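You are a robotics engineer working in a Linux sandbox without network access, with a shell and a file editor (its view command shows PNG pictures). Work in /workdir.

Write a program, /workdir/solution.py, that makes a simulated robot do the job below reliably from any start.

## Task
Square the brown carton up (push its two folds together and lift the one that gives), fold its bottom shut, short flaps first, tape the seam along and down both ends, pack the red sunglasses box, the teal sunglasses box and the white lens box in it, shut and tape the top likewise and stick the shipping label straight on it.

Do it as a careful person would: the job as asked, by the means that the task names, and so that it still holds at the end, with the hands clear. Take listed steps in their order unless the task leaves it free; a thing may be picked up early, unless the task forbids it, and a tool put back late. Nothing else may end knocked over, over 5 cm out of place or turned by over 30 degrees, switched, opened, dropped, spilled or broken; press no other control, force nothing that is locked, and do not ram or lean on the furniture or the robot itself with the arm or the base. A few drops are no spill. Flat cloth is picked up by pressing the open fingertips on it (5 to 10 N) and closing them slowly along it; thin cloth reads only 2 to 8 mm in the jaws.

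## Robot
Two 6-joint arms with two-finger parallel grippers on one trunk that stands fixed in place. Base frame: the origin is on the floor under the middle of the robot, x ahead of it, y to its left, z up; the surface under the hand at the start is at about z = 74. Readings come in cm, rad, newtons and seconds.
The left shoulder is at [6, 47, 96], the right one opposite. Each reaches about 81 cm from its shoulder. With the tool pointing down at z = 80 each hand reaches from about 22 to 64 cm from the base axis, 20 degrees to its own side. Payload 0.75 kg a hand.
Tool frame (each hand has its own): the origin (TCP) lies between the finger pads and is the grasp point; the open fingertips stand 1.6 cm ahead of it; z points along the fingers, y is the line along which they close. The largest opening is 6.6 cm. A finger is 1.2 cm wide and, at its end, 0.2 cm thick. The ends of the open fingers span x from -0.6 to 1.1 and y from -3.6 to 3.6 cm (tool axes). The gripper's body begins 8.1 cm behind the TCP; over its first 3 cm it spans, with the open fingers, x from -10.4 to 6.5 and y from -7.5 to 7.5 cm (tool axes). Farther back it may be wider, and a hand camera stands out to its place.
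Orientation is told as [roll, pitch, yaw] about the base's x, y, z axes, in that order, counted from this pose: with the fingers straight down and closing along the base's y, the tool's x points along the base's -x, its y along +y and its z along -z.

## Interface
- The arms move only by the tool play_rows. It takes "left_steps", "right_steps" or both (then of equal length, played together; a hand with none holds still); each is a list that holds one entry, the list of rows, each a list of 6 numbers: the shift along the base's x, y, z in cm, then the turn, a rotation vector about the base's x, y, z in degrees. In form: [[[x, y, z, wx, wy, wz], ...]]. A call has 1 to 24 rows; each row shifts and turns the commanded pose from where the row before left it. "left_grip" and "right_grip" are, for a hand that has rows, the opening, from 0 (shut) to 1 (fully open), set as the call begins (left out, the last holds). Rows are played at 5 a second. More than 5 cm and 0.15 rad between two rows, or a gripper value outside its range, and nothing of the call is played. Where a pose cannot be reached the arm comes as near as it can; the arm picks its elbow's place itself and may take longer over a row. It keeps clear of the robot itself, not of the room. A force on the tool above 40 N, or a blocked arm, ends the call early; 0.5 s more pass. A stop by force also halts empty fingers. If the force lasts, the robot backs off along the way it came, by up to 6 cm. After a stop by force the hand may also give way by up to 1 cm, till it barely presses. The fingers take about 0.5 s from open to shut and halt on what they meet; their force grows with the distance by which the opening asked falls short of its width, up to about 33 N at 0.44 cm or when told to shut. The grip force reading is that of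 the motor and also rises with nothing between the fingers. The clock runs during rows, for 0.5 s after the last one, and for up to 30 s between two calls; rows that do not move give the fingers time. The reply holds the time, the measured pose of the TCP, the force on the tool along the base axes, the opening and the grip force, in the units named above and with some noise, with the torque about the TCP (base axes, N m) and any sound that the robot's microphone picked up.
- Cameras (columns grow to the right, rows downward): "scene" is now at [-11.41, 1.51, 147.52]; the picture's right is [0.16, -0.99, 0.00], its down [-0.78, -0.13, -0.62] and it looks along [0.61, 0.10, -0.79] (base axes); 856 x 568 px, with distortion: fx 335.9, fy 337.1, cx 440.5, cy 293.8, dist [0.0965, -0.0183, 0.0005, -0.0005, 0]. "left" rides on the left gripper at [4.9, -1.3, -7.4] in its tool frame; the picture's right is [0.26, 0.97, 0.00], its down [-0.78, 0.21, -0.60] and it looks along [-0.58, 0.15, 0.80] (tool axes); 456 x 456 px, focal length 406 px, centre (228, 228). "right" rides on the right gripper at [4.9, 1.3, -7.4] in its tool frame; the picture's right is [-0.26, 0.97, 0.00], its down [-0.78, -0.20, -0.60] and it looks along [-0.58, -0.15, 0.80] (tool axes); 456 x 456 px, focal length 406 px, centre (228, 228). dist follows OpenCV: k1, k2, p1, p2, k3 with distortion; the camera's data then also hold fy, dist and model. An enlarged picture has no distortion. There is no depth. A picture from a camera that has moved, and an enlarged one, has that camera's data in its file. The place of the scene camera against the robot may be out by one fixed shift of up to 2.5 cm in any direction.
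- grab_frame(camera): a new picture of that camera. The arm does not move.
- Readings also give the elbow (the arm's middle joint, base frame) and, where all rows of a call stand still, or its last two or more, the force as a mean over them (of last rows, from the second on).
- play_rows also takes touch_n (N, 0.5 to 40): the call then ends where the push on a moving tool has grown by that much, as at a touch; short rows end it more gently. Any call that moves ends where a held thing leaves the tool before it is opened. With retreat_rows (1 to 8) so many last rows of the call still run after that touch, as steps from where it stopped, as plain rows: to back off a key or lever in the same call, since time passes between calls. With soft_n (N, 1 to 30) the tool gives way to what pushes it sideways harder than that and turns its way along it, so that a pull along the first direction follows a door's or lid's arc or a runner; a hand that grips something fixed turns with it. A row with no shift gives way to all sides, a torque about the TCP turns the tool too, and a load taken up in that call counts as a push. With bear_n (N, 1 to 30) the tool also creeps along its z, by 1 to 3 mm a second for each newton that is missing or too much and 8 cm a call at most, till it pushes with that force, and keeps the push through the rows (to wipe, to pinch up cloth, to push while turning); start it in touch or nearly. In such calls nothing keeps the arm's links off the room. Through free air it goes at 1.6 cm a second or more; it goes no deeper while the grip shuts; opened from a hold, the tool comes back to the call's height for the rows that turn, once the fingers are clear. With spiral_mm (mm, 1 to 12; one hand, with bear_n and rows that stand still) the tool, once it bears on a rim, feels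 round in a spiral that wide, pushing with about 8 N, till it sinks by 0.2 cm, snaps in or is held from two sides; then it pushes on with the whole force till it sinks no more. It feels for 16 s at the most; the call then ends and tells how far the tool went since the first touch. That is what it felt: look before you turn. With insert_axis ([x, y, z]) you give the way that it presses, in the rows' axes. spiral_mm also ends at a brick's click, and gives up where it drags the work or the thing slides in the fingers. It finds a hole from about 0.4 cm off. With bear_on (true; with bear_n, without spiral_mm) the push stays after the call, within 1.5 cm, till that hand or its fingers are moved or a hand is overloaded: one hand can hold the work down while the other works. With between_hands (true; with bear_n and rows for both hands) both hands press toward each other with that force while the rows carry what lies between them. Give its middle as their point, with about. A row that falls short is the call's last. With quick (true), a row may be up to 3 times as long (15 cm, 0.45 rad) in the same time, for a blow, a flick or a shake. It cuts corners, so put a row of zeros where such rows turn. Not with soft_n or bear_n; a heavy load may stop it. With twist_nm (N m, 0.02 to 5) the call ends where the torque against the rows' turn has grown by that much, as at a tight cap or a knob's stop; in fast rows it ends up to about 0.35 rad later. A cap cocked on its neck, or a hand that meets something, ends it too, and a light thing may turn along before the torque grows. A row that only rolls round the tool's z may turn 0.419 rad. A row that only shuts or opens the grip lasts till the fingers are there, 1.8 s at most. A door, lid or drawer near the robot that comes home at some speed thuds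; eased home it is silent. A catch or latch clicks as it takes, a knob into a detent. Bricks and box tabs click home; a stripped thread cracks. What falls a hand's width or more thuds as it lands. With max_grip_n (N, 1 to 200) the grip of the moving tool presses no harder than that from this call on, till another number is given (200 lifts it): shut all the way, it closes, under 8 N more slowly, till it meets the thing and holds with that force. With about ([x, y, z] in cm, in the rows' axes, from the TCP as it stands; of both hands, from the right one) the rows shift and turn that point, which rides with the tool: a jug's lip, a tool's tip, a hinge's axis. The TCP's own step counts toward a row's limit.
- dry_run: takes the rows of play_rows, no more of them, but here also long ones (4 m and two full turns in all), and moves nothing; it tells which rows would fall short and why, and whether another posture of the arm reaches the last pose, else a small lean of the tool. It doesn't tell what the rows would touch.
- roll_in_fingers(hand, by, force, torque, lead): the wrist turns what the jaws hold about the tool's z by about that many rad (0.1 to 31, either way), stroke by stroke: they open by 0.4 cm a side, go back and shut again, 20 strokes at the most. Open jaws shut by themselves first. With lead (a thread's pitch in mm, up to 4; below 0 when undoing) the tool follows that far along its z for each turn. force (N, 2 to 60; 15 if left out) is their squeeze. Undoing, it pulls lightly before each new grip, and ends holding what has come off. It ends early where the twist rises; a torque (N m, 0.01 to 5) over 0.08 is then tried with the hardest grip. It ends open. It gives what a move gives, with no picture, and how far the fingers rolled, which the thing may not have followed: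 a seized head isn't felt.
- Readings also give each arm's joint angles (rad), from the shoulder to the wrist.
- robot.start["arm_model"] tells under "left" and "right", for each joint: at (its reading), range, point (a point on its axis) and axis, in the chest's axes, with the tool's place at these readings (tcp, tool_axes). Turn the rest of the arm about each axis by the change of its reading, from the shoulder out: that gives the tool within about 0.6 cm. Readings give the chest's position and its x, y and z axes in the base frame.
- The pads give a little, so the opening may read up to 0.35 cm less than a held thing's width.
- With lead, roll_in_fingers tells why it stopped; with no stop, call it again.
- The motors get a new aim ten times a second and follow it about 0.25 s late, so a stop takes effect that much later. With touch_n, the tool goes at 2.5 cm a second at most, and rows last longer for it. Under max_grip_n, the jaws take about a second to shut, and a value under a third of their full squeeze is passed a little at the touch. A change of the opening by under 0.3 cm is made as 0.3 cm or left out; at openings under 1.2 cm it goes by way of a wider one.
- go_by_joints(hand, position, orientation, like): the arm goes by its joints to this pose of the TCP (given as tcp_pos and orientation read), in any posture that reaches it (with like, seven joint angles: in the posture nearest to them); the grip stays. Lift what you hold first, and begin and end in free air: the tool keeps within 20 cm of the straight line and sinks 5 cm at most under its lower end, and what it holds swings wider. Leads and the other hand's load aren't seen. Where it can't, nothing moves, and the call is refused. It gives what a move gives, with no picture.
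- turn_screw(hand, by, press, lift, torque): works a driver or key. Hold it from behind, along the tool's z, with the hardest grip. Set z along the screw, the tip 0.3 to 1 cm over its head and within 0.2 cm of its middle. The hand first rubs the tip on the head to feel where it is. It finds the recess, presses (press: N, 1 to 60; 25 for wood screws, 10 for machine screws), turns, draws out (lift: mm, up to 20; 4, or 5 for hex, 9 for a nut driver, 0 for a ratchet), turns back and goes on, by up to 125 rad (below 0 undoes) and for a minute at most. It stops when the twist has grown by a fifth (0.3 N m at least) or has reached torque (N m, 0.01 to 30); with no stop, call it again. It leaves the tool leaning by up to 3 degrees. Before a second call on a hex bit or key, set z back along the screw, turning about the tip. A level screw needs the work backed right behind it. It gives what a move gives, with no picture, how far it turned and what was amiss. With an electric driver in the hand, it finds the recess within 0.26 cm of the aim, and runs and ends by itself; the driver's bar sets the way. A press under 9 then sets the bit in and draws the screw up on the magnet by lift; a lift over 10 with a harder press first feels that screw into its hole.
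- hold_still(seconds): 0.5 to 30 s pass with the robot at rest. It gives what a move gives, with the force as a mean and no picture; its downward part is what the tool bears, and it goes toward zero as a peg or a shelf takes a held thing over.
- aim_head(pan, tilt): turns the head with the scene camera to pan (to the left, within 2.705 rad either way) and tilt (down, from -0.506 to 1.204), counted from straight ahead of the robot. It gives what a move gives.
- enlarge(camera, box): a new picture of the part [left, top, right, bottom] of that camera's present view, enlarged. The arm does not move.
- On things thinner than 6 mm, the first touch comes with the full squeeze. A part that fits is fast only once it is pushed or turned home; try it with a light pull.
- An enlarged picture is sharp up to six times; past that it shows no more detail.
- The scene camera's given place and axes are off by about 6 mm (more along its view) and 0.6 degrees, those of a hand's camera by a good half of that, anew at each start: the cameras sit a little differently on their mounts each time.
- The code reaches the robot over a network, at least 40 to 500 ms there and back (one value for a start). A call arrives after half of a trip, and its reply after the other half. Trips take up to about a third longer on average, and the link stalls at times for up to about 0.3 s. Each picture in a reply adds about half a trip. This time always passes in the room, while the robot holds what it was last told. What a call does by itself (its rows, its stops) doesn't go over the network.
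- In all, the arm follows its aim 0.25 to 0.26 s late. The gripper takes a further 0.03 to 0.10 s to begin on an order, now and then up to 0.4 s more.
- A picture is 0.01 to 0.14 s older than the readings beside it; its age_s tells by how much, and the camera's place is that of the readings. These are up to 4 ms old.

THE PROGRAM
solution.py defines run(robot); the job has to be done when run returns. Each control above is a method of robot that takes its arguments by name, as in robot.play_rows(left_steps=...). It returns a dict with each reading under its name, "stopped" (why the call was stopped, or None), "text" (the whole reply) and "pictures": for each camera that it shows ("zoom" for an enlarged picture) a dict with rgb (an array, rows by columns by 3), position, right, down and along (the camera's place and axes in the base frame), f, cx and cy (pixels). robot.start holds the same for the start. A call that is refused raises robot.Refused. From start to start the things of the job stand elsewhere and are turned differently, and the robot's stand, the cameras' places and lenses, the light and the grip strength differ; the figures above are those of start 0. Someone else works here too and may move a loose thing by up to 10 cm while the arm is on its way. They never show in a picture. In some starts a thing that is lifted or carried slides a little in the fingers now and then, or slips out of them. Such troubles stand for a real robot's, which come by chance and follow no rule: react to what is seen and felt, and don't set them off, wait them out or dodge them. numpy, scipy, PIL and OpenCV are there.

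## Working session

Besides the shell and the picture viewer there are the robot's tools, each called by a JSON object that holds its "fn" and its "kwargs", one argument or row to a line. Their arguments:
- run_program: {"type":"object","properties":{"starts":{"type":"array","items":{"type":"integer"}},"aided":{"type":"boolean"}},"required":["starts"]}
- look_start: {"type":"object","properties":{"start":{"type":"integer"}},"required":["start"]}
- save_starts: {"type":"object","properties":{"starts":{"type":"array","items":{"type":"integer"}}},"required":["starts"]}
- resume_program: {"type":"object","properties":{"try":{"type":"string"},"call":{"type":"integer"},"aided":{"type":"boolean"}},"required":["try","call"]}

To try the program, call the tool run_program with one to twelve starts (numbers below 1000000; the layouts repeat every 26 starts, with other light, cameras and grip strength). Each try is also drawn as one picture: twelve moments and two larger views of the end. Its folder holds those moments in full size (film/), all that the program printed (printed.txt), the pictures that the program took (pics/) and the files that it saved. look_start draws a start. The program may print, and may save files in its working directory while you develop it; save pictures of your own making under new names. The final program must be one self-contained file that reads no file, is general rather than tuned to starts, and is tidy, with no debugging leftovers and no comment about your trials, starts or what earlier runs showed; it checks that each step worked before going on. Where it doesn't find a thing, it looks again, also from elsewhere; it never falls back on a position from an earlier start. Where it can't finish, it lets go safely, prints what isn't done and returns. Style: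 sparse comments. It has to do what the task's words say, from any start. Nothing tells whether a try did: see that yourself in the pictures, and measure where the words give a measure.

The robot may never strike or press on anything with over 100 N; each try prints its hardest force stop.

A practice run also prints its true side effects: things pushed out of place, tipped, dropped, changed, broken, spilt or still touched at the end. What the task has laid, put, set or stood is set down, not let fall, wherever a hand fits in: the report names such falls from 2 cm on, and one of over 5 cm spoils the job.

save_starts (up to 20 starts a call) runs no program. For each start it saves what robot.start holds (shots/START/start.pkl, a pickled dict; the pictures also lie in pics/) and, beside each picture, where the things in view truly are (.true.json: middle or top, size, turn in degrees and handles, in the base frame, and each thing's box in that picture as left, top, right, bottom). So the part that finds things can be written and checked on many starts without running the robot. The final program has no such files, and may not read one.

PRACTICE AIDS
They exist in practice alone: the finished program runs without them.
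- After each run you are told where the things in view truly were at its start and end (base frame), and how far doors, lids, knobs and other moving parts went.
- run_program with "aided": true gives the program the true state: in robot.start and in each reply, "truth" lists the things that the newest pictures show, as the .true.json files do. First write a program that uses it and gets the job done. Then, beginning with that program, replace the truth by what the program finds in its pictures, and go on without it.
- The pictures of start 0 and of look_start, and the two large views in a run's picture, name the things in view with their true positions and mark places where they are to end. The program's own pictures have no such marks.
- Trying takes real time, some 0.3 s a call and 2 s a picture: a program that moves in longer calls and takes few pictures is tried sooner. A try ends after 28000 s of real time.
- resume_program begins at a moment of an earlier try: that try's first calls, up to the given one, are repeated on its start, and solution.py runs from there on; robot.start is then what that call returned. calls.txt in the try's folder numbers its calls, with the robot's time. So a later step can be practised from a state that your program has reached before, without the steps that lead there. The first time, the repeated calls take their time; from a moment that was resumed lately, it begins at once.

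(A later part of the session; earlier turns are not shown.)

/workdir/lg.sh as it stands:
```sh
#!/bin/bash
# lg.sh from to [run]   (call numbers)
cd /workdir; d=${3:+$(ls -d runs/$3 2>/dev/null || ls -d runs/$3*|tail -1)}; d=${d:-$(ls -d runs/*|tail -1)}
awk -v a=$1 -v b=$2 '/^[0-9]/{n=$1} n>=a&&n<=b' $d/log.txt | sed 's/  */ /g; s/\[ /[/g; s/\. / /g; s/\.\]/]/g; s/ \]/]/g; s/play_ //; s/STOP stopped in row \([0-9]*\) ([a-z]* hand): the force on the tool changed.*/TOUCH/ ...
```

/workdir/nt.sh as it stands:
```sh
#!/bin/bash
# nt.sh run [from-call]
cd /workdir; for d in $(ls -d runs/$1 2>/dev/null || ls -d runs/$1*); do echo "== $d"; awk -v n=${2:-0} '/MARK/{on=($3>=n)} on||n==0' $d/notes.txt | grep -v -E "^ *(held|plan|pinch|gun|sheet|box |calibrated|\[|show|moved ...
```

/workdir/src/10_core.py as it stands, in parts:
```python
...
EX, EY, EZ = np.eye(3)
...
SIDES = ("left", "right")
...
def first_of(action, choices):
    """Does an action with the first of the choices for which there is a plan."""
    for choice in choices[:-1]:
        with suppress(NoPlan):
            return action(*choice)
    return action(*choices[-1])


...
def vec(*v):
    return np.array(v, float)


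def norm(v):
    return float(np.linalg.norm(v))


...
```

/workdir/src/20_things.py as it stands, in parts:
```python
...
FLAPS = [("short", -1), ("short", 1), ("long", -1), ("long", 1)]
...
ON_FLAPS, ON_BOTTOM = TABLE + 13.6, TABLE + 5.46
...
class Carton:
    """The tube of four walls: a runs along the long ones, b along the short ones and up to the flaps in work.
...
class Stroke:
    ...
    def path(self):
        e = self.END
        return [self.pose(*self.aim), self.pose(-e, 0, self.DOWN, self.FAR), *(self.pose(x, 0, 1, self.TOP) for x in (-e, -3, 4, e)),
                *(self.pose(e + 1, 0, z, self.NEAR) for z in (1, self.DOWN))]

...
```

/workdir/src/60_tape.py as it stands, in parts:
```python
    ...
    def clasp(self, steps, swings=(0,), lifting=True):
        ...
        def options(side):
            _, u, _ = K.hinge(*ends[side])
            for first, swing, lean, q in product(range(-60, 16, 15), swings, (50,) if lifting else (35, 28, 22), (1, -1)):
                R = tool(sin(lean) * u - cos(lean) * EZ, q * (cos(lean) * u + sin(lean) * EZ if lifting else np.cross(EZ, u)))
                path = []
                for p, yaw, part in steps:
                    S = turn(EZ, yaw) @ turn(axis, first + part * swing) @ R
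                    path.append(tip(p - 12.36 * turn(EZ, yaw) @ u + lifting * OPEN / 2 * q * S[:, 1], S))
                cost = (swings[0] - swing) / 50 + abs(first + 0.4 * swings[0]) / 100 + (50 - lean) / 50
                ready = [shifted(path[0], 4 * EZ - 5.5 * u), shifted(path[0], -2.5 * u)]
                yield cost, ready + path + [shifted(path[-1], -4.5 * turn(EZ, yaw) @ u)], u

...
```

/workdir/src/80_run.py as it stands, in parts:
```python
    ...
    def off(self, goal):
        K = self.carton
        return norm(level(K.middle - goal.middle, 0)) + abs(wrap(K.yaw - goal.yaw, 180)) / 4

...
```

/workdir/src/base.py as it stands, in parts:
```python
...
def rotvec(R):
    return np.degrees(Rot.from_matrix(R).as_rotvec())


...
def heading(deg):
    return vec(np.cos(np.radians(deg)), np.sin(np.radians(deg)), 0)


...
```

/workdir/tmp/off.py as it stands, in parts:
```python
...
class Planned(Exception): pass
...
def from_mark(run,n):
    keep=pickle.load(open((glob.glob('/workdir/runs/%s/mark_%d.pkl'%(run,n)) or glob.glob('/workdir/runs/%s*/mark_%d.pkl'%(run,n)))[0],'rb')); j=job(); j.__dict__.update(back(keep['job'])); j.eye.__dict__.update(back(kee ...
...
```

View /workdir/tmp/m.png

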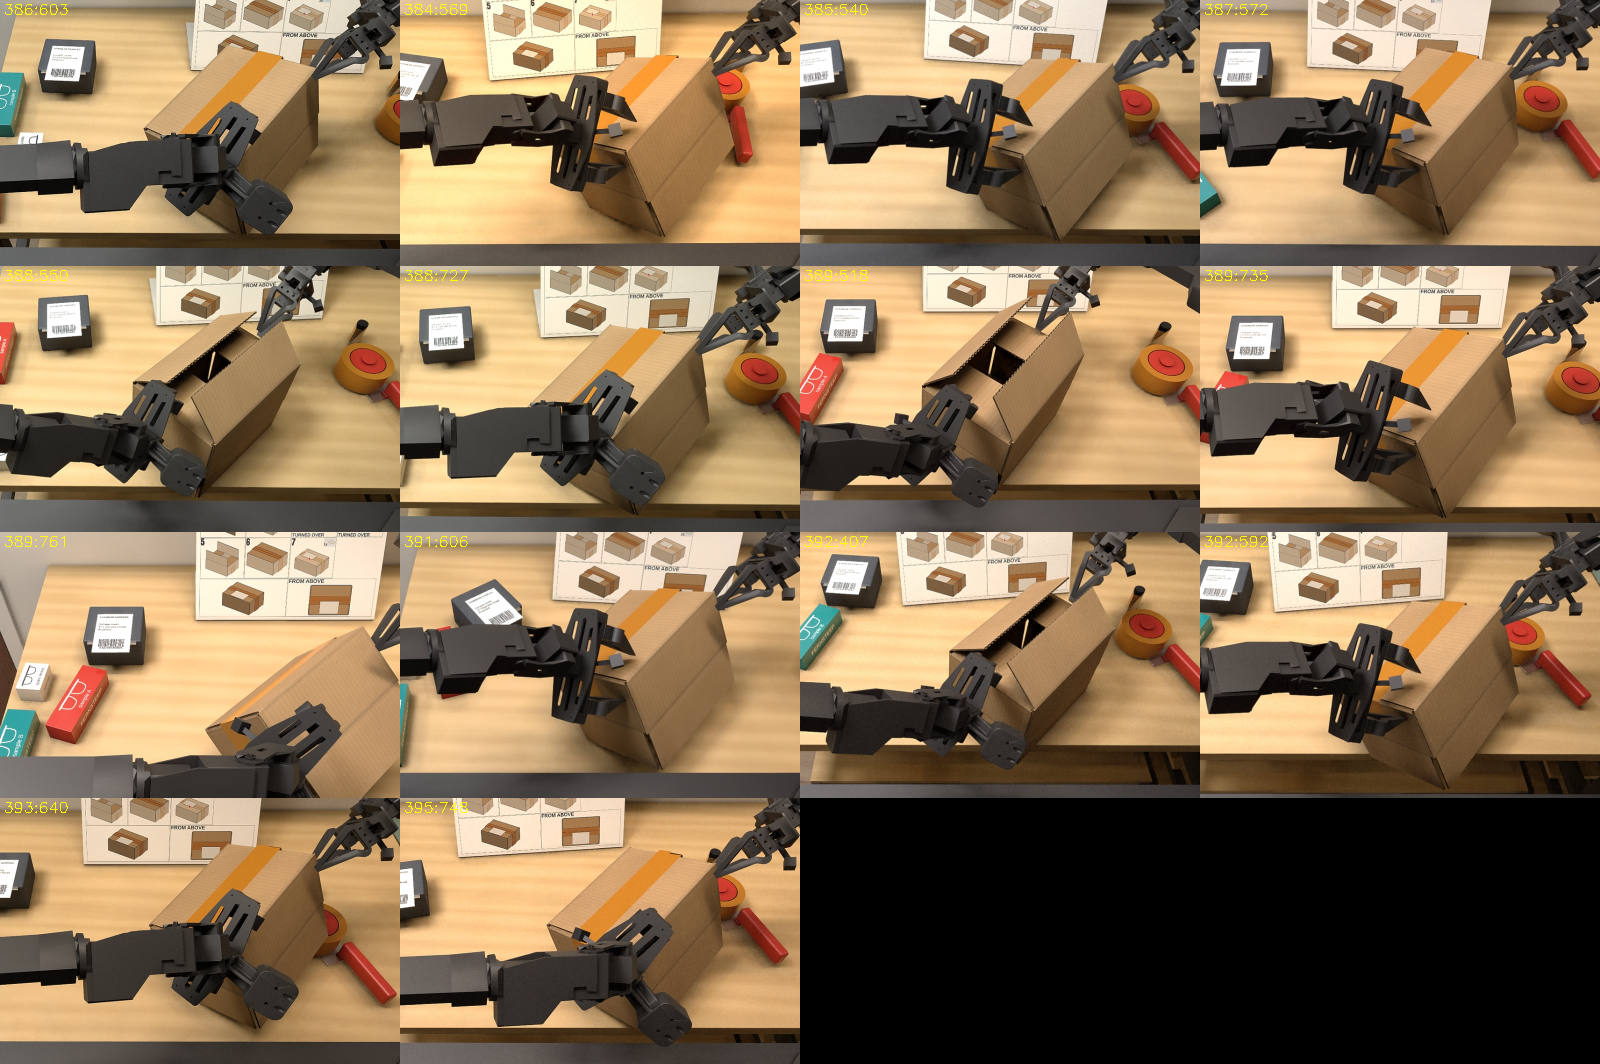

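```bash
cd /workdir; cat tmp/off.py; sed -n '/^class Carton/,/^class /p' src/20_things.py | head -100
```

```text
import sys, glob, pickle, json, time, types
exec("".join(open(f).read() for f in sorted(glob.glob('/workdir/src/[1-8]*.py'))))
np.set_printoptions(suppress=True,precision=1,linewidth=200,legacy="1.25")
sys.path.insert(0,'/workdir/tmp'); from fake import Fake
N=[]
def note(*a): N.append(a)
def mark(*a): pass
class Planned(Exception): pass
Eye.show=lambda *a,**k:None
def job(near=22,edge=40,k=1):
    j=Job(Fake(types.SimpleNamespace(**globals()),k)); j.near,j.edge=near,edge; j.leaflet=(edge-60,66)
    def stop(*a,**k): raise Planned()
    j.approach=stop; return j
def room(f,*a):
    N.clear()
    try: f(*a)
    except Planned: pass
    except NoWay: return N[-1][1] if N and N[-1][0]=='pair' else -9
    return N[-1][1] if N[-1][0]=='pair' else N[-1][2]
def back(o):
    if isinstance(o, tuple) and len(o) == 3 and isinstance(o[0], str) and o[0] == "obj":
        x = object.__new__(globals()[o[1]]); x.__dict__.update(o[2]); return x
    return {k: back(v) for k, v in o.items()} if isinstance(o, dict) else type(o)(map(back, o)) if type(o) in (tuple, list) else o
def from_mark(run,n):
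    keep=pickle.load(open((glob.glob('/workdir/runs/%s/mark_%d.pkl'%(run,n)) or glob.glob('/workdir/runs/%s*/mark_%d.pkl'%(run,n)))[0],'rb')); j=job(); j.__dict__.update(back(keep['job'])); j.eye.__dict__.update(back(keep['eye'])); j.leaflet=keep['job'].get('leaflet',(j.edge-60,66)); return j
def put(j,side,q):
    f=j.rig.robot; f.put(side,*reached(side,vec(*q)),vec(*q)); j.rig.state=f.st; j.rig.order[side]=j.rig.reading(side)
def shot(run,call,j,scale=0.5):
    import os,re
    d=sorted(glob.glob('/workdir/runs/%s'%run) or glob.glob('/workdir/runs/%s*'%run))[-1]
    z=sorted(glob.glob(d+'/pics/*zoom.png'),key=lambda f:int(os.path.basename(f).split('_')[0]))
    calls=[int(l.split()[0]) for l in open(d+'/log.txt') if re.match(r'\d+ enlar',l)]
    m=dict(zip(calls[::-1],z[::-1])); f=m[min(c for c in m if c>=call)]
    p=json.load(open(f[:-4]+'.json')); p['rgb']=cv2.imread(f)[:,:,::-1].copy(); return View(p,j.eye.correction,scale)
def draw(view,panels,col=(0,255,0)):
    im=view.rgb.astype(np.uint8).copy()
    for m,u,v in panels: cv2.polylines(im,[view.project(np.array([m+u+v,m+u-v,m-u-v,m-u+v])).round().astype(np.int32)],True,col,1)
    return im
def handshot(run,call,j,hand='left'):
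    import os,re
    d=sorted(glob.glob('/workdir/runs/%s'%run) or glob.glob('/workdir/runs/%s*'%run))[-1]
    z=sorted(glob.glob(d+'/pics/*%s.png'%hand),key=lambda f:int(os.path.basename(f).split('_')[0]))
    calls=[int(l.split()[0]) for l in open(d+'/log.txt') if re.match(r"\d+ grab_ \{'camera': '%s"%hand,l)]
    m=dict(zip(calls[::-1],z[::-1])); f=m[min(c for c in m if c>=call)]
    p=json.load(open(f[:-4]+'.json')); p['rgb']=cv2.imread(f)[:,:,::-1].copy(); return p
def marks(run,tag):
    return [int(l.split()[2]) for l in open(glob.glob('/workdir/runs/%s'%run)[0]+'/notes.txt') if l.split()[:2]==['MARK',tag]]
class Carton:
    """The tube of four walls: a runs along the long ones, b along the short ones and up to the flaps in work.

    It is based when the other end is taped shut."""
    LONG, WIDE, WALL, FLAP, BOARD = 12.0, 8.5, 5.1, 8.5, 0.36

    def __init__(self, middle, a, up=EZ, corner=90.0, flaps=None, based=False):
        self.middle, self.a, self.up, self.corner, self.lies = middle, a, up, corner, up[2] < 0.5
        self.based = based if self.lies else middle[2] == ON_BOTTOM
        self.b, self.yaw = turn(up, corner) @ a, azimuth(a)
        self.flaps = flaps or dict.fromkeys(FLAPS, 0.0)

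    @classmethod
    def lying(cls, foot, yaw, corner, based=False):
        """On a long wall, whose middle is at foot, with open flaps toward the robot."""
        a = heading(yaw)
        return cls(level(foot, TABLE + cls.BOARD) + cls.WIDE * (cos(corner) * a + sin(corner) * EZ), a, heading(yaw - 90), corner, None, based)

    @property
    def foot(self):
        return level(self.middle - self.WIDE * self.b, TABLE)

    @property
    def sealed(self):
        return all(angle == 90 for angle in self.flaps.values())

    @property
    def axes(self):
        return np.column_stack([self.a, np.cross(self.up, self.a), self.up])

    @property
    def top(self):
        return self.middle + (self.WALL + self.BOARD) * self.up

    def hinge(self, kind, k):
        """The middle of a flap's crease, the way into the carton from there and half the crease."""
        if kind == "short":
            centre = self.middle + k * self.LONG * self.a + (self.WALL - self.BOARD) * self.up
            return centre, k * np.cross(self.up, self.b), self.WIDE * self.b
        return self.middle + k * self.WIDE * self.b + self.WALL * self.up, -k * np.cross(self.up, self.a), self.LONG * self.a

    def on_flap(self, kind, k, angle, out, along=0.0):
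        """A point on the outer face of a flap that is folded in by this angle."""
        H, u, half = self.hinge(kind, k)
        s, c = sin(angle), cos(angle)
        return H + along * unit(half) + out * (s * u + c * self.up) + self.BOARD * (s * self.up - c * u)

    def flap(self, kind, k, angle):
        H, u, half = self.hinge(kind, k)
        d = sin(angle) * u + cos(angle) * self.up
        axes = np.column_stack([unit(half), d, np.cross(unit(half), d)])
        return block(H + d * self.FLAP / 2, axes, (2 * norm(half), self.FLAP, 0.7))

    def walls(self):
        found = []
        for flap in FLAPS:
            H, u, half = self.hinge(*flap)
            height = 2 * self.WALL + self.FLAP
            found.append(block(H - self.up * height / 2, np.column_stack([unit(half), self.up, u]), (2 * norm(half), height, 0.7)))
        return found

    def blocks(self, *without):
        return self.walls() + [self.flap(*flap, angle) for flap, angle in self.flaps.items() if flap not in without]


GUN, GUN_HANDLE, GUN_HUB = (30.7, 12.5, 5.8), (12.2, 2.3, 3.2), 3.6
GUN_PARTS = [((-9.2, -1.7, 0), (12.4, 2.4, 3.4)), ((3.8, 1.0, 0), (10.6, 10.6, 5.8)), ((10, -3.6, 0), (10.8, 5.4, 5.8))]
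GUN_BALLS = np.array([(x, -1.7, 0, 1.8) for x in (-14, -10)] + [(3.8 + 2.6 * cos(t), 1 + 2.6 * sin(t), 0, 3.2) for t in range(0, 360, 60)]
                     + [(x, y, z, 1.6) for x, y in ((7, -4.5), (10.5, -3.5), (13.8, -4.6)) for z in (-1.5, 1.5)])
ROLLER, ROLLER_RADIUS = vec(14.2, -5.1, 0), 1.3

# The gun's head sinks in the fingers until its handle rests against the hand.
GUN_GRIP, GUN_TAKEN, GUN_HELD = vec(-4.2, -1.7, -0.5), leaning(0, 37, 180), leaning(0, 49, 180)
GUN_HOLD = vec(-0.8, -0.3, -2, 0)


def gun_skin():
    """Spots on the gun: place, normal times area, and 1 for the orange tape or 0 for red."""
    spots = [(*(vec(x, -1.7, 0) + k * out + t * along), *(k * area * unit(out)), 0) for x in np.linspace(-14.7, -3.7, 10) for k, t in product((-1, 1), repeat=2)
             for out, along, area in ((1.15 * EY, 0.9 * EZ, 2.0), (1.6 * EZ, 0.65 * EY, 1.4))]
    spots += [(-15.3, -1.7, z, -3.6, 0, 0, 0) for z in (-0.8, 0.8)]
    for middle, radius, count in ((vec(3.8, 1, 0), 5.35, 24), (ROLLER, ROLLER_RADIUS, 6)):
        spots += [(*(middle + radius * heading(t) + z * EZ), *(2.2 * heading(t)), 1) for t in range(0, 360, 360 // count) for z in (-1.8, 0, 1.8)]
    for k, (radius, count, area, tape) in product((1, -1), ((4.7, 24, 1.9, 1), (3.1, 12, 2.5, 0), (1.4, 6, 2.3, 0))):
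        spots += [(*(vec(3.8, 1, 2.4 * k) + radius * heading(t)), 0, 0, k * area, tape) for t in range(0, 360, 360 // count)]
    return np.array(spots)


# The ways in which the gun comes to rest: its roll about the handle, and the rise of its head.
GUN_RESTS = (0, 0), (-90, 20.6), (-90, -49.8), (90, 6.9), (180, 0)
GUN_SKIN, GUN_SURE = gun_skin(), 70


def resting_gun(p, yaw, roll=0, rise=0):
    gun = Item(p, yaw, GUN)
    gun.axes, gun.roll, gun.rise = gun.axes @ turn(EY, -rise) @ turn(EX, roll), roll, rise
    gun.centre[2] = TABLE + 0.5 * abs(cos(roll)) - (GUN_SKIN[:, :3] @ gun.axes[2]).min()
    return gun
```

```bash
cd /workdir; sed -n '/^def merit/,/^class Rig/p' src/10_core.py; sed -n '/^class Rig/,$p' src/10_core.py
```

```text
def merit(side, path, blocks, gap=0.0, others=None, floor=-9.0):
    """How well a path suits an arm, up to 2: the lesser of its clearance and a tenth of its joints' room."""
    least = min(2.0, *(postures(side, p, R)[1] - 0.4 for p, R in path))
    for i, (p, R) in enumerate(path):
        if least < floor:
            return least
        other = None if others is None else others[min(i, len(others) - 1)]
        least = min(least, clearance(arm_balls(side, p, R, gap), blocks, other))
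    return least if least < floor else min(least, roomiest(side, path)[0] / 10)


def choose(side, options, blocks, gap=0.0, others=None):
    """Of the options (cost, path, anything), the one whose merit exceeds its cost most; its merit comes first."""
    best, score = None, -np.inf
    for option in sorted(options, key=lambda o: o[0]):
        if 2.0 - option[0] <= score:
            break
        m = merit(side, option[1], blocks, gap, others, score + option[0])
        if m - option[0] - 3 * (m < 0) > score:
            best, score = (m, *option[1:]), m - option[0] - 3 * (m < 0)
    return best


class Rig:
class Rig:
    """Moves the arms. Readings and orders are in the motors' terms; all else is corrected for the joints' offsets."""

    def __init__(self, robot):
        self.robot, self.state = robot, robot.start
        self.order, self.lost = {s: self.reading(s) for s in SIDES}, set()
        self.offsets = dict.fromkeys(SIDES, np.zeros(6))
        self.load = dict.fromkeys(SIDES, NO_LOAD)

    def reading(self, side):
        R = Rotation.from_euler("xyz", self.state[side + "_orientation"]).as_matrix() @ DOWN
        return vec(*self.state[side + "_tcp_pos"]), R

    def angles(self, side, pose):
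        return postures(side, *pose)[0][int(self.joints(side)[4] < 0)]

    def corrected(self, side, pose, way=1):
        return reached(side, self.angles(side, pose) + way * self.offsets[side])

    def pose(self, side):
        return self.corrected(side, self.reading(side))

    @property
    def aim(self):
        return {s: self.corrected(s, self.order[s]) for s in SIDES}

    def tip(self, side):
        p, R = self.pose(side)
        return p + 1.6 * R[:, 2]

    def force(self, side):
        return vec(*self.state[side + "_wrist_force"])

    def gap(self, side):
        return self.state[side + "_finger_gap"]

    def joints(self, side):
        q = np.degrees(np.delete(self.state[side + "_joint angles"], 2))
        return q * SENSE[side] + self.offsets[side]

    def balls(self, side, pose=None, gap=None, tips=False):
        """An arm and what it holds, as it stands or at a pose."""
        p, R = pose or self.pose(side)
        load = np.c_[p + self.load[side][:, :3] @ R.T, self.load[side][:, 3]]
        return np.vstack([arm_balls(side, p, R, self.gap(side) if gap is None else gap, tips), load])

    def move(self, paths, speed=12.0, turning=35.0, gaps=None, **options):
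        """Follows a pose or a list of poses with each hand named. With touch_n it tells whether it was stopped."""
        paths = {s: p if isinstance(p, list) else [p] for s, p in paths.items()}
        rows, at = {s: [] for s in paths}, dict(self.order)
        for k in range(max(map(len, paths.values()))):
            legs = {}
            for s, path in paths.items():
                p, R = self.corrected(s, within(s, *path[min(k, len(path) - 1)]), -1)
                legs[s], at[s] = np.r_[p - at[s][0], rotvec(R @ at[s][1].T)], (p, R)
            seconds = max(max(norm(d[:3]) / speed, norm(d[3:]) / turning) for d in legs.values())
            n = max(1, int(np.ceil(5 * seconds - 1e-6)))
            for s, d in legs.items():
                rows[s] += [(d / n).tolist()] * n
        for i in range(0, max(map(len, rows.values())), 24):
            call = {s + "_steps": [r[i:i + 24]] for s, r in rows.items()}
            call.update({s + "_grip": float(np.clip(g / OPEN, 0, 1)) for s, g in (gaps or {}).items()})
            self.state = self.robot.play_rows(**call, **options)
            stop, short = self.state["stopped"] or "", "out of reach" in self.state["text"]
            if "as much as was asked" in stop and not short:
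                for s in paths:
                    (p, R), (q, S) = self.order[s], at[s]
                    t = (self.reading(s)[0] - p) @ (q - p) / (norm(q - p) ** 2 + 1e-9)
                    self.order[s] = p + t * (q - p), spin(t * rotvec(S @ R.T)) @ R
                self.lost.update(paths)
                return True
            if stop:
                raise self.mishap(stop)
            if short:
                self.lose_track(paths)
                if any(norm(self.order[s][0] - at[s][0]) > 1.5 or norm(rotvec(self.order[s][1] @ at[s][1].T)) > 9 for s in paths):
                    raise Short("a pose is out of reach")
                return False
        self.order = at
        return False

    def lose_track(self, sides):
        self.order.update({s: self.reading(s) for s in sides})
        self.lost.update(sides)

    def mishap(self, why):
        """A stop resets the orders of both hands."""
        self.lose_track(SIDES)
        for side in SIDES:
            if "left the tool" in why and side + " hand" in why:
                self.load[side] = NO_LOAD
        return (Slipped if "left the tool" in why else Trouble if "force" in why else NoWay)(why)

    def nudge(self, side, d, **options):
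        return self.move({side: shifted(self.aim[side], d)}, **options)

    def grip(self, side, gap, **options):
        self.move({side: self.aim[side]}, gaps={side: gap}, **options)

    def wait(self, seconds):
        self.state = self.robot.hold_still(seconds=seconds)

    def settle(self, side, p):
        """Takes up the lag that the joints' friction leaves."""
        lag = p - self.pose(side)[0]
        if norm(lag) > 0.15:
            with suppress(Short):
                self.nudge(side, lag * min(1.0, 1.5 / norm(lag)), speed=4)

    def touch(self, side, d, newtons=7):
        """Feels along d. Friction can pass for a touch, so a firmer push has to stop at the same place. Gives the fingertips' place."""
        end, way, last = self.tip(side) + d, unit(d), None
        for _ in range(12):
            left = (end - self.tip(side)) @ way
            if left < 0.1:
                return None
            try:
                stopped = self.nudge(side, (left + 0.6 + (last is not None)) * way, speed=2, touch_n=newtons + 5 * (last is not None))
            except Short:
                return None
            if last is not None and (self.tip(side) - last) @ way < 0.25:
                if not stopped:
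                    self.nudge(side, -way * max(0, (self.aim[side][0] - self.pose(side)[0]) @ way - 0.5), speed=4)
                break
            if stopped or last is not None:
                last = self.tip(side)
        return self.tip(side)

    def hop(self, side, q, halvings=3):
        p, R = reached(side, q - self.offsets[side])
        like = np.radians(np.insert((q - self.offsets[side]) * SENSE[side], 2, 0))
        try:
            self.state = self.robot.go_by_joints(hand=side, position=p.tolist(), like=like.tolist(),
                                                 orientation=Rotation.from_matrix(R @ DOWN).as_euler("xyz").tolist())
        except self.robot.Refused as refusal:
            if not halvings:
                raise Trouble(str(refusal))
            self.hop(side, (self.joints(side) + q) / 2, halvings - 1)
            return self.hop(side, q, halvings - 1)
        if self.state["stopped"]:
            raise self.mishap(self.state["stopped"])
        self.order[side] = p, R
        self.lost.discard(side)

    def travel(self, side, path, blocks, gap=None):
        """Goes through free air to the first pose of a path, in a posture that can follow the whole of it."""
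        for _ in range(2):
            try:
                return self.route(side, path, blocks, gap)
            except NoWay:
                q = self.joints(side)
                q[1:3] += max(0, 40 - q[2]) * vec(-0.6, 1)
                self.hop(side, np.clip(q, LIMITS[:, 0] + 8, LIMITS[:, 1] - 8))
        self.route(side, path, blocks, gap)

    def route(self, side, path, blocks, gap):
        other = self.balls(SIDES[side == "left"])

        def free(q):
            return clearance(self.balls(side, reached(side, q), gap, True), blocks, other)

        for _ in range(3):
            pose = self.pose(side)
            ways = [2.5 * way for way in (0 * EZ, EZ, -pose[1][:, 2])]
            rooms = [clearance(self.balls(side, shifted(pose, 2 * way), None, True), blocks, other) for way in ways]
            if rooms[0] > 1.2 or max(rooms) < rooms[0] + 0.5:
                break
            self.nudge(side, ways[int(np.argmax(rooms))], speed=8)
        now = self.joints(side)
        room, goal = roomiest(side, path)
        for q in postures(side, *path[0])[0]:
            if q[4] * now[4] > 0 and margin(side, path, q)[0] >= min(room, 20):
                goal = q
        gap = self.gap(side) if gap is None else gap
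        if gap < self.gap(side) - 0.3 or gap > self.gap(side) + 0.3 and free(now) > 1:
            self.grip(side, gap)

        def length(a, b):
            return np.abs((b - a) * [1.6, 1.6, 1.4, 1, 1, 0.8]).max() + 1e-6

        def rooms_along(route):
            for a, b in zip([now] + route, route):
                t = 0.0
                while t < 1:
                    room = free(a + t * (b - a))
                    yield room
                    t += np.clip(1.5 * room, 2, 7) / length(a, b)

        def raised(q, yaw, reach):
            return np.r_[yaw, postures(side, SHOULDER[side] + vec(reach, 0, 12), DOWN)[0][0][1:3], q[3:]]

        def lifted(q, height):
            p, R = reached(side, q)
            return min((q + wrap(c - q) for c in postures(side, p + height * EZ, R)[0]), key=lambda c: np.abs(c - q).sum())

        routes = [[goal]] if goal[4] * now[4] > 0 else []
        for height in (4, 8) if routes else ():
            route = [lifted(now, height), lifted(goal, height), goal]
            routes += [route] * all((LIMITS[:, 0] + 3 < q).all() and (q < LIMITS[:, 1] - 3).all() for q in route)
        for reach in (42, 34, 26):
            up, down = raised(now, now[0], reach), raised(goal, goal[0], reach)
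            if goal[4] * now[4] > 0:
                routes += [[down, goal], [up, goal], [up, down, goal]]
            routes += [[up, raised(now, now[0] / 3, reach), raised(goal, now[0] / 3, reach), down, goal]]
        needed = min(3.0, free(now) - 0.3, free(goal) - 0.3)
        dice, fixed, score, best = np.random.default_rng(0), len(routes), min(needed, 0), None
        for i in range(fixed + 200):
            if i >= fixed:
                via = np.linspace(now, goal, 5)[1:4:2] + dice.normal(size=(2, 6)) * (14, 12, 12, 25, 12, 25)
                routes.append([*np.clip(via, LIMITS[:, 0] + 8, LIMITS[:, 1] - 8), goal])
            least = needed
            for room in rooms_along(routes[i]):
                least = min(least, room)
                if least < score:
                    break
            else:
                score, best = least, routes[i]
            if best and (score >= needed or i >= fixed - 1 and score > 1):
                break
        if not best:
            raise NoWay("no free way for the %s arm" % side)
        route, poses = best, []
        pace = dict(speed=10, turning=20) if len(self.load[side]) else dict(speed=24, turning=42)
        for a, b in zip([now] + route, route):
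            if a[4] * b[4] > 0 and min(abs(a[4]), abs(b[4])) > 12:
                poses += [reached(side, q) for q in np.linspace(a, b, int(length(a, b) / 7) + 2)[1:]]
                continue
            if poses:
                self.move({side: poses}, **pace)
            poses = []
            self.hop(side, b)
        self.move({side: poses + [path[0]]}, **pace)
        if gap > self.gap(side) + 0.3:
            self.grip(side, gap)
        astray = not len(self.load[side]) and norm(self.reading(side)[0] - self.order[side][0]) > 2
        if (side in self.lost or astray) and free(goal) > 1.5:
            self.hop(side, goal)
```

```bash
cd /workdir; cat > tmp/t10.py <<'E'
exec(open('/workdir/tmp/off.py').read())
import re,os
def cases(runs=(105,108,110,113)):
    for d in sorted(glob.glob('runs/1[01]*_start*')):
        if not os.path.exists(d+'/notes.txt') or int(d[5:8]) not in runs: continue
        L=[l.strip() for l in open(d+'/notes.txt')]; on=None; looks=[]
        for l in L:
            if l.startswith('MARK'): on=int(l.split()[2]) if 'turn_over' in l else None
            elif on and l.startswith('LOOK'):
                m=re.match(r'LOOK (\d+) (\S+) \[([^\]]*)\]',l); looks.append((on,m.group(2),[float(x) for x in m.group(3).split()]))
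        for a,b in zip(looks,looks[1:]):
            if a[1]=='z88' and a[2][0]<52: yield d[5:],a[0],a[2],b[1]=='lies' and b[2][0]<50
if __name__=='__main__':
  for run,n,row,ok in cases():
    j=from_mark(run,n); K=j.carton=Carton(vec(*row[:2],ON_FLAPS),heading(row[2]),EZ,90,dict.fromkeys(FLAPS,90.))
    got={}
    def stop(paths,gap): got.update(paths); raise Planned()
    j.approach=stop
    try: first_of(j.tip_over, [(vec(max(40, j.near + 11) + x, y, 0), yaw) for x, y, yaw in ((0, -15, -45), (0, -15, -54), (-2, -16, K.yaw))])
    except Planned: pass
    axis=np.cross(EZ,K.b*np.sign(K.b[0])); o=[]
    for s in SIDES:
        P=got[s]; z=P[2][1][:,2]; first=np.degrees(np.arctan2(-z@np.cross(axis,EZ),-z[2])); sw=norm(rotvec(P[3][1]@P[2][1].T))*4
        o+=[round(first),round(sw),int(np.sign(P[2][1][2,1]))]
    print(run,ok,np.round(row[:3]),round(j.near),o,flush=True)
E
python3 tmp/t10.py
```

```text
105_start25 False [ 39. -16. -39.] 25 [-30, 60, -1, -60, 30, 1]
105_start25 True [ 48.  -5. -49.] 25 [-60, 60, 1, -60, 30, 1]
105_start26 True [ 36. -13. -42.] 25 [-45, 45, 1, -60, 30, 1]
105_start27 False [ 37. -14. -40.] 26 [-45, 75, -1, -60, 30, 1]
105_start27 True [ 48.  -5. -43.] 26 [-60, 60, 1, -60, 30, 1]
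105_start29 True [ 37. -14. -38.] 20 [-45, 75, -1, -60, 30, 1]
105_start34 True [ 42. -18. -39.] 24 [0, 75, 1, -60, 30, 1]
105_start36 False [ 38. -17. -44.] 26 [-45, 75, -1, -60, 30, 1]
105_start36 True [ 47.  -4. -52.] 26 [-60, 60, 1, -60, 30, 1]
105_start41 True [ 37. -15. -40.] 20 [-45, 75, -1, -60, 30, 1]
105_start45 False [ 36. -13. -42.] 26 [-45, 45, 1, -60, 30, 1]
105_start47 True [ 41. -17. -45.] 30 [-45, 75, -1, -60, 30, 1]
105_start49 True [ 37. -14. -36.] 26 [-30, 30, 1, -60, 30, 1]
105_start54 False [ 38. -17. -44.] 26 [-45, 75, -1, -60, 30, 1]
105_start54 True [ 47.  -4. -46.] 26 [-60, 60, 1, -60, 30, 1]
108_start60 True [ 40. -17. -40.] 24 [-30, 60, -1, -60, 30, 1]
108_start61 True [ 36. -13. -46.] 21 [-60, 60, 1, -60, 30, 1]
108_start62 True [ 41. -18. -36.] 26 [-15, 60, -1, -60, 30, 1]
108_start63 True [ 38. -14. -46.] 26 [-60, 60, 1, -60, 30, 1]
108_start65 True [ 37. -13. -38.] 21 [-45, 75, -1, -60, 30, 1]
108_start66 True [ 42. -15. -40.] 30 [-30, 60, -1, -60, 30, 1]
108_start67 True [ 38. -13. -38.] 20 [-45, 75, -1, -60, 30, 1]
108_start68 True [ 36. -15. -45.] 21 [-45, 45, 1, -60, 30, 1]
108_start69 False [ 36. -14. -42.] 25 [-45, 45, 1, -60, 30, 1]
108_start69 True [ 48.  -6. -46.] 25 [-60, 60, 1, -60, 30, 1]
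108_start70 True [ 36. -13. -41.] 25 [-45, 45, 1, -60, 30, 1]
108_start71 True [ 38. -14. -28.] 26 [-15, 45, -1, -60, 30, 1]
110_start72 False [ 36. -13. -41.] 26 [-45, 45, 1, -60, 30, 1]
110_start72 True [ 49.  -6. -45.] 26 [-60, 60, 1, -60, 30, 1]
110_start73 True [ 42. -16. -42.] 31 [-45, 75, -1, -60, 30, 1]
110_start74 True [ 36. -15. -45.] 21 [-45, 45, 1, -60, 30, 1]
110_start75 True [ 35. -12. -36.] 26 [-45, 75, -1, -60, 30, 1]
110_start76 True [ 33. -12. -39.] 20 [-45, 45, 1, -60, 30, 1]
110_start79 False [ 38. -17. -44.] 26 [-45, 75, -1, -60, 30, 1]
110_start80 False [ 38. -17. -43.] 26 [-45, 75, -1, -60, 30, 1]
110_start80 True [ 48.  -5. -46.] 26 [-60, 60, 1, -60, 30, 1]
110_start81 True [ 36. -13. -39.] 20 [-45, 75, -1, -60, 30, 1]
110_start83 True [ 41. -17. -44.] 30 [-45, 75, -1, -60, 30, 1]
113_start84 True [ 36. -14. -39.] 18 [-45, 75, -1, -60, 30, 1]
113_start85 True [ 37. -14. -38.] 26 [-45, 75, -1, -60, 30, 1]
113_start86 False [ 37. -14. -38.] 24 [-45, 75, -1, -60, 30, 1]
113_start87 True [ 36. -14. -42.] 19 [-45, 45, 1, -60, 30, 1]
113_start88 True [ 39. -17. -43.] 27 [-30, 30, 1, -60, 30, 1]
113_start89 False [ 40. -16. -41.] 27 [-30, 30, 1, -60, 30, 1]
113_start89 True [ 46.  -4. -52.] 27 [-60, 60, 1, -60, 30, 1]
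113_start90 True [ 36. -14. -43.] 25 [-45, 45, 1, -60, 30, 1]
113_start91 True [ 36. -13. -38.] 20 [-45, 75, -1, -60, 30, 1]
113_start92 True [ 40. -17. -44.] 29 [-45, 75, -1, -60, 30, 1]
113_start93 True [ 35. -13. -38.] 19 [-45, 75, -1, -60, 30, 1]
113_start95 True [ 36. -14. -43.] 24 [-45, 45, 1, -60, 30, 1]
```

```bash
cd /workdir; cp -r src /tmp/src_113; sed -i 's/product(range(-60, 16, 15), swings/product(range(-90 if swings[0] else -60, 16, 15), swings/' src/60_tape.py; sed -i "s/    print(run,ok,np.round(row\[:3\]),round(j.near),o,flush=True)/    print(run,ok,np.round(row[:3]),round(j.near),o,N[-1],flush=True)/; s/def cases(runs=(105,108,110,113))/def cases(runs=(110,113))/" tmp/t10.py; time python3 tmp/t10.py
```

```text
110_start72 False [ 36. -13. -41.] 26 [-45, 45, 1, -90, 60, 1] ('pair', 1.56)
110_start72 True [ 49.  -6. -45.] 26 [-90, 75, -1, -90, 60, 1] ('pair', 1.74)
110_start73 True [ 42. -16. -42.] 31 [-45, 75, -1, -90, 45, 1] ('pair', 1.16)
110_start74 True [ 36. -15. -45.] 21 [-45, 45, 1, -90, 60, -1] ('pair', 1.56)
110_start75 True [ 35. -12. -36.] 26 [-45, 75, -1, -90, 60, 1] ('pair', 0.92)
110_start76 True [ 33. -12. -39.] 20 [-45, 45, 1, -90, 60, -1] ('pair', 1.56)
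110_start79 False [ 38. -17. -44.] 26 [-45, 75, -1, -90, 60, 1] ('pair', 0.92)
110_start80 False [ 38. -17. -43.] 26 [-45, 75, -1, -90, 60, 1] ('pair', 0.92)
110_start80 True [ 48.  -5. -46.] 26 [-90, 75, -1, -90, 60, 1] ('pair', 1.74)
110_start81 True [ 36. -13. -39.] 20 [-45, 75, -1, -90, 60, 1] ('pair', 0.92)
110_start83 True [ 41. -17. -44.] 30 [-45, 75, -1, -90, 60, 1] ('pair', 1.0)
113_start84 True [ 36. -14. -39.] 18 [-45, 75, -1, -90, 60, 1] ('pair', 0.92)
113_start85 True [ 37. -14. -38.] 26 [-45, 75, -1, -90, 60, 1] ('pair', 0.92)
113_start86 False [ 37. -14. -38.] 24 [-45, 75, -1, -90, 60, 1] ('pair', 0.92)
113_start87 True [ 36. -14. -42.] 19 [-45, 45, 1, -90, 60, 1] ('pair', 1.56)
113_start88 True [ 39. -17. -43.] 27 [-30, 30, 1, -90, 60, 1] ('pair', 1.56)
113_start89 False [ 40. -16. -41.] 27 [-30, 30, 1, -90, 60, 1] ('pair', 1.56)
113_start89 True [ 46.  -4. -52.] 27 [-90, 75, -1, -90, 60, 1] ('pair', 1.74)
113_start90 True [ 36. -14. -43.] 25 [-45, 45, 1, -90, 60, 1] ('pair', 1.56)
113_start91 True [ 36. -13. -38.] 20 [-45, 75, -1, -90, 60, 1] ('pair', 0.92)
113_start92 True [ 40. -17. -44.] 29 [-45, 75, -1, -90, 60, 1] ('pair', 0.92)
113_start93 True [ 35. -13. -38.] 19 [-45, 75, -1, -90, 60, 1] ('pair', 0.92)
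113_start95 True [ 36. -14. -43.] 24 [-45, 45, 1, -90, 60, 1] ('pair', 1.56)
real	0m11.605s
user	0m11.639s
sys	0m0.085s
```

```bash
cd /workdir; W=170 ./nt.sh 113_start90 | head -40
```

```text
== runs/113_start90
@77 LOOK 80 lies [42 -20.5 -77.9 2 0 0 0 0] | truth None None {}
 table left [38.68 16.58 74.27]
 table right [41.79 -67.46 74.09]
@102 LOOK 105 lies [43.2 -26.6 -78 2 0 0 0 0] | truth None None {}
 park white left [29.75 26.5 76] 0 (array([35.75, 0.15, 79.46]), -59.99999999999999)
 gap white 4.91
@131 LOOK 134 lies [43.3 -27 -78.1 2 0 0 0 0] | truth None None {}
 park teal left [46.25 26.5 76.1] 0 (array([35.75, 0.15, 79.46]), -59.99999999999999)
 gap teal 5.29
 TROUBLE 150 stopped in row 5 (left hand): the held thing left the tool; the commanded pose is now the measured one
@156 LOOK 159 lies [43.1 -26.2 -78.1 2 0 0 0 0] | truth None None {}
 park teal left [46.25 26.5 76.1] 0 (array([35.75, 0.15, 79.46]), -59.99999999999999)
 gap teal 5.29
@185 LOOK 188 lies [43.4 -27 -78.1 2 0 0 0 0] | truth None None {}
 park red left [49.25 11.5 76.1] 90 (array([35.75, 0.15, 79.46]), -59.99999999999999)
 gap red 6.1
@214 LOOK 217 lies [43.2 -26.5 -78.7 2 0 0 0 0] | truth None None {}
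 park red left [49.25 13 76.1] 90 (array([35.75, 0.15, 79.46]), -59.99999999999999)
 gap red 5.29
@243 LOOK 246 lies [43.3 -26.5 -77.7 2 0 0 0 0] | truth None None {}
 pair -0.44
 TROUBLE 254 the arms find no way to work together there
@258 LOOK 261 lies [43.1 -26.2 -77.9 2 0 0 0 0] | truth None None {}
 pair 0.1
 TROUBLE 283 a pose is out of reach
@292 LOOK 296 lies [43.8 -18 -77.5 2 0 0 0 0] | truth None None {}
@304 LOOK 307 lies [43.7 -18 -77.7 2 0 0 0 0] | truth None None {}
 push -0.02 2.45
 push -0.02 2.98
 push -0.02 2.56
 push 0.11 2.61
 push 0.45 2.57
 lift 2.25 41.8 -0.35 [-1.1 0.4 -0.8]
 push 0.43 2.63
 lift 2.09 41.8 -0.59 [-0.9 0.3 -1.5]
 push 0.21 2.62
 lift 2.23 41.8 -0.46 [0.6 0.1 -2.9]
 push 0.26 2.63
 lift 2.15 41.8 -0.51 [-1.3 0.6 -0.8]
```

```bash
cd /workdir; W=170 ./nt.sh 113_start90 | tail -n +41 | grep -v "^ push\|^ lift\|WALL\|^ press"; cat runs/113_start90/printed.txt | cut -c1-200
```

```text
@379 LOOK 384 lies [45.7 -8.9 -92.9 2 0 0 0 0] | truth None None {}
@438 LOOK 444 z88 [41.1 -3.2 -74.2 31.5 -0.9 -0.1 0.7 -11.4] | truth None None {}
@444 LOOK 447 z88 [41 -3.3 -73.9 31.1 -2.5 0.2 1.1 -13.6] | truth None None {}
 pair 0.19
@464 LOOK 468 z88 [37.8 -14.7 -39.2 90.1 0.9 -4 1.2 -13.5] | truth None None {}
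 pair 0.69
@478 LOOK 481 z88 [37.3 -14.8 -39.8 89.2 53.2 51.2 1.7 -13.2] | truth None None {}
 pair 1.59
@493 LOOK 497 z88 [36.9 -14.3 -39.3 88.5 75.5 80.3 1.4 -14.7] | truth None None {}
 left -1 -0.26 2.0 0.9243546584353015
 left 1 2.0 2.0 0.6348195109637462
 right -1 -7.31 -1.2 0.32757400973736206
 right 1 -13.29 -5.45 0.44733765272759896
@517 LOOK 522 z88 [36.4 -14.3 -40.2 89 77.8 88.1 -1.2 40.4] | truth None None {}
 left -1 2.0 2.0 0.8805590194775048
 right -1 2.0 -0.99 0.36527307731002634
@539 LOOK 544 z88 [35.8 -14.3 -44.3 90.9 86.7 85 45.9 36.3] | truth None None {}
 pair 2.0
@553 LOOK 557 z88 [36 -13.9 -43.9 89.2 85.7 85.8 52.5 54.8] | truth None None {}
@557 LOOK 560 z88 [36 -13.9 -43.3 90.3 84.4 85.9 52.1 53.6] | truth None None {}
 tape [0 0 0 0 0 0 0 0 0 0 0 0] [0 0 0] [0 0 0]
 gap gun 2.18
@702 LOOK 706 z88 [35.9 -13.9 -43.7 90.3 90 90 90 90] | truth None None {}
 tape [1 1 1 1 1 1 1 1 1 1 1 1] [1 1 1] [1 1 0]
 gap gun 2.2
 TROUBLE 724 stopped in row 19 (right hand): the held thing left the tool; the commanded pose is now the measured one
@731 LOOK 734 z88 [35.8 -14 -43.4 90.3 90 90 90 90] | truth None None {}
 tape [1 1 1 1 1 1 1 1 1 1 1 1] [1 1 1] [1 1 0]
 gap gun 2.2
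@868 LOOK 872 z88 [36.2 -14.5 -43.7 90.3 90 90 90 90] | truth None None {}
 tape [1 1 1 1 1 1 1 1 1 1 1 1] [1 1 1] [1 1 1]
@876 LOOK 879 z88 [36.2 -14.5 -43.1 90.3 90 90 90 90] | truth None None {}
@881 LOOK 884 z88 [36.1 -14.4 -43.2 90.3 90 90 90 90] | truth None None {}
 pair 1.61
@907 LOOK 910 lies [44.6 -10.3 -45.6 90 0 0 0 0] | truth None None {}
@926 LOOK 931 z79 [37.7 -15.4 -39.6 90 1.1 0 1.4 -0.9] | truth None None {}
@932 LOOK 935 z79 [37.7 -15.4 -40.2 90 1.1 2.2 1.7 -0.6] | truth None None {}
 pair 2.0
@949 LOOK 954 z79 [34.6 0.6 -58.7 90 4.9 -3.6 3.1 -2.9] | truth None None {}
 TROUBLE 972 a box isn't to be seen
@976 LOOK 979 z79 [34.7 0.4 -58.3 90 3.2 -1.9 2.7 -2.5] | truth None None {}
 TROUBLE 995 a box isn't to be seen
@999 LOOK 1002 z79 [34.7 0.5 -59.2 90 2.6 -2.2 4.6 -2] | truth None None {}
 TROUBLE 1019 a box isn't to be seen
@1023 LOOK 1026 z79 [34.8 0.3 -58.8 90 3.2 -1.7 4.1 -2.8] | truth None None {}
 TROUBLE 1042 a box isn't to be seen
@1046 LOOK 1049 z79 [34.6 0.4 -58.6 90 4.6 -2.2 4.6 -3.5] | truth None None {}
 TROUBLE 1065 a box isn't to be seen
@1069 LOOK 1072 z79 [34.6 0.5 -58.5 90 5.3 -3.5 4.5 -3.2] | truth None None {}
 TROUBLE 1089 a box isn't to be seen
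@1093 LOOK 1096 z79 [34.6 0.6 -59.1 90 6.4 -4.1 2.1 -2.9] | truth None None {}
 TROUBLE 1112 a box isn't to be seen
prepare: stopped in row 5 (left hand): the held thing left the tool; the commanded pose is now the measured one
prepare: the arms find no way to work together there
prepare: a pose is out of reach
tape: stopped in row 19 (right hand): the held thing left the tool; the commanded pose is now the measured one
fill: a box isn't to be seen
fill: a box isn't to be seen
fill: a box isn't to be seen
fill: a box isn't to be seen
fill: a box isn't to be seen
fill: a box isn't to be seen
fill: a box isn't to be seen
UNDONE ["pack the boxes (a box isn't to be seen)", 'fold the top shut', 'tape the top', 'put the tape gun back', 'stick the label on'] cpu 129
```

```bash
cd /workdir; W=140 ./lg.sh 185 258 113_start90 | grep -v "enlar\|grab"; ls runs/113_start90/pics | grep scene.png | head -40 | tr '\n' ' '
```

```text
185 go_by {hand: left} L d[0 0 0] tip[27.2 52 106.2] F[2 0 2] g6.6 
MARK prepare
186 L d[0 0 0] tip[27.2 52.1 106.1] F[2 0 1] g6.6 
187 R d[0 0 0] tip[26.9 -51.9 106] F[-0 0 1] g3.0 
197 L d[29.7 -27.7 -9.6] tip[57 25.3 96.2] F[-4 2 0] g6.6 
198 L d[-5.1 -29.1 -14.2] tip[52.2 -4.5 81.8] F[-4 6 0] g6.6 
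199 L d[-0 -0 -1.5] tip[52.3 -4.7 80.8] F[1 -1 1] g6.6 
200 L d[0.1 -0.3 0.6] tip[52.4 -4.9 80.9] F[-4 6 0] g6.6 
201 {touch_n: 9} L d[-0 -0 -5] tip[52.2 -5.1 76.2] F[-3 3 3] g6.6 
203 {left_grip: 0.0, max_grip_n: 10} L d[0 -0 0] tip[52.2 -5.2 76.1] F[-2 3 4] g6.1 
204 {left_grip: 0.0} L d[0 -0 0] tip[52.2 -5.2 76.1] F[-3 4 4] g6.1 
205 L d[0 0 8] tip[51.8 -4.6 80.4] F[1 -1 -2] g5.7 
206 L d[-2 11.3 4.3] tip[49.8 7 85.9] F[-1 -0 -2] g5.6 
207 L d[-1 4.4 -6.3] tip[48.9 11.5 82.3] F[1 -1 -1] g5.6 
208 L d[0 -0 -5.2] tip[48.9 11.6 77.3] F[0 -0 1] g5.6 
209 {touch_n: 7} L d[0 -0 -3.3] tip[48.9 11.6 77.1] F[-1 -1 1] g5.6 TOUCH
210 {touch_n: 12} L d[0 -0 -4.2] tip[49 11.6 77] F[2 -3 2] g5.7 TOUCH
211 {left_grip: 1.0} L d[0 -0 -0] tip[49 11.5 77] F[-2 2 -0] g6.6 
212 L d[-0 0 8] tip[48.6 11.9 83.4] F[-0 1 -2] g6.6 
213 L d[-21.6 41.3 21.8] tip[27.2 52.2 107.7] F[2 1 1] g6.6 
214 go_by {hand: left} L d[0 0 0] tip[27.1 52.2 106.2] F[2 1 2] g6.6 
MARK prepare
215 L d[0 0 0] tip[27.1 52.2 106.1] F[2 -0 2] g6.6 
216 R d[0 0 0] tip[26.8 -51.9 106] F[1 0 1] g3.0 
226 L d[21.6 -39.8 -23.6] tip[48.4 12.7 82.1] F[-5 4 1] g6.6 
227 L d[0 -0 -1.5] tip[48.7 12.4 81.2] F[1 -1 2] g6.6 
228 L d[-0.2 -0.2 0.2] tip[48.4 12.5 80.8] F[2 -2 1] g6.6 
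229 {touch_n: 9} L d[0 -0 -4.9] tip[48.6 12.3 78.1] F[-1 0 0] g6.6 TOUCH
230 {touch_n: 14} L d[-0 -0 -3.3] tip[48.8 12.2 76] F[1 0 2] g6.6 
232 {left_grip: 0.0, max_grip_n: 10} L d[0 -0 0] tip[48.7 12.2 75.8] F[1 -2 7] g5.3 
233 {left_grip: 0.0} L d[0 -0 0] tip[48.7 12.2 75.8] F[2 -2 8] g5.3 
234 L d[-0 0 8] tip[48.1 12.7 80.9] F[0 0 -2] g5.3 
235 L d[0.9 0.9 0.1] tip[49 13.1 81.6] F[0 1 -2] g5.3 
236 go_by {hand: left} L d[0 0 0] tip[48.9 13.2 81.4] F[2 -1 0] g5.3 
237 L d[0 -0 -5.2] tip[49 13.1 77.3] F[0 -1 1] g5.3 
238 {touch_n: 7} L d[-0 -0 -3.5] tip[49 13.1 75.8] F[-4 1 0] g5.3 TOUCH
239 {touch_n: 12} L d[-0 -0 -2.9] tip[49.4 12.7 75.6] F[-2 2 -1] g5.3 TOUCH
240 {left_grip: 1.0} L d[0 -0 0] tip[49.4 12.7 75.6] F[2 -2 -0] g6.6 
241 L d[-0 0 8] tip[49.2 12.9 81.8] F[-0 0 -3] g6.6 
242 L d[-22.3 39.1 22.9] tip[27.9 51.4 107.4] F[3 0 2] g6.6 
243 go_by {hand: left} L d[0 0 0] tip[27.2 52 106.2] F[2 -1 2] g6.6 
MARK prepare
244 L d[0 0 0] tip[27.1 52.1 106.2] F[2 0 1] g6.6 
245 R d[0 0 0] tip[26.8 -51.9 106] F[1 0 0] g3.0 
255 {left_grip: 1.0} L d[0 0 -0] tip[27 52 106.1] F[1 0 -0] g6.6 
256 {right_grip: 0.76} R d[0 -0 -0] tip[26.8 -51.9 106] F[1 0 -0] g5.0 
257 L d[-0 -0 0] tip[27 52 106.1] F[1 1 0] g6.6 
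258 R d[-0 0 0] tip[26.9 -51.9 106] F[-0 1 -1] g5.0 
MARK prepare
000_scene.png 005_scene.png 006_scene.png 098_scene.png 099_scene.png 1013_scene.png 1038_scene.png 103_scene.png 105_scene.png 1061_scene.png 107_scene.png 1085_scene.png 1108_scene.png 1131_scene.png 1155_scene.png 131_scene.png 133_scene.png 135_scene.png 163_scene.png 165_scene.png 167_scene.png 190_scene.png 192_scene.png 194_scene.png 221_scene.png 223_scene.png 225_scene.png 252_scene.png 254_scene.png 256_scene.png 282_scene.png 284_scene.png 286_scene.png 297_scene.png 299_scene.png 301_scene.png 334_scene.png 336_scene.png 338_scene.png 616_scene.png 
```

```bash
cd /workdir; grep -n "enlar" runs/113_start90/log.txt | awk -F'[: ]' '$2>100 && $2<310 {printf "%s ", $2}'; python3 tmp/pp.py 3 520 113.90:112 113.90:141 113.90:166 113.90:195 113.90:224 113.90:253 113.90:303
```

```text
105 107 109 111 112 113 119 134 136 138 140 141 142 147 159 161 163 165 166 167 173 188 190 192 194 195 196 202 217 219 221 223 224 225 231 246 248 250 252 253 254 261 263 265 267 268 269 275 295 296 298 300 302 303 304 307 
```

```bash
cd /workdir; python3 - <<'E'
import cv2,numpy as np
ims=[]
for n in ('135','194','225','256','286','338','616','1013'):
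    im=cv2.imread('runs/113_start90/pics/%s_scene.png'%n)[170:370,230:630]; im=cv2.resize(im,None,fx=1.8,fy=1.8); cv2.putText(im,n,(3,14),0,0.5,(0,255,255)); ims.append(im)
cv2.imwrite('tmp/m.png',np.vstack([np.hstack(ims[i:i+2]) for i in range(0,8,2)]))
E
```

```text
(no output)
```

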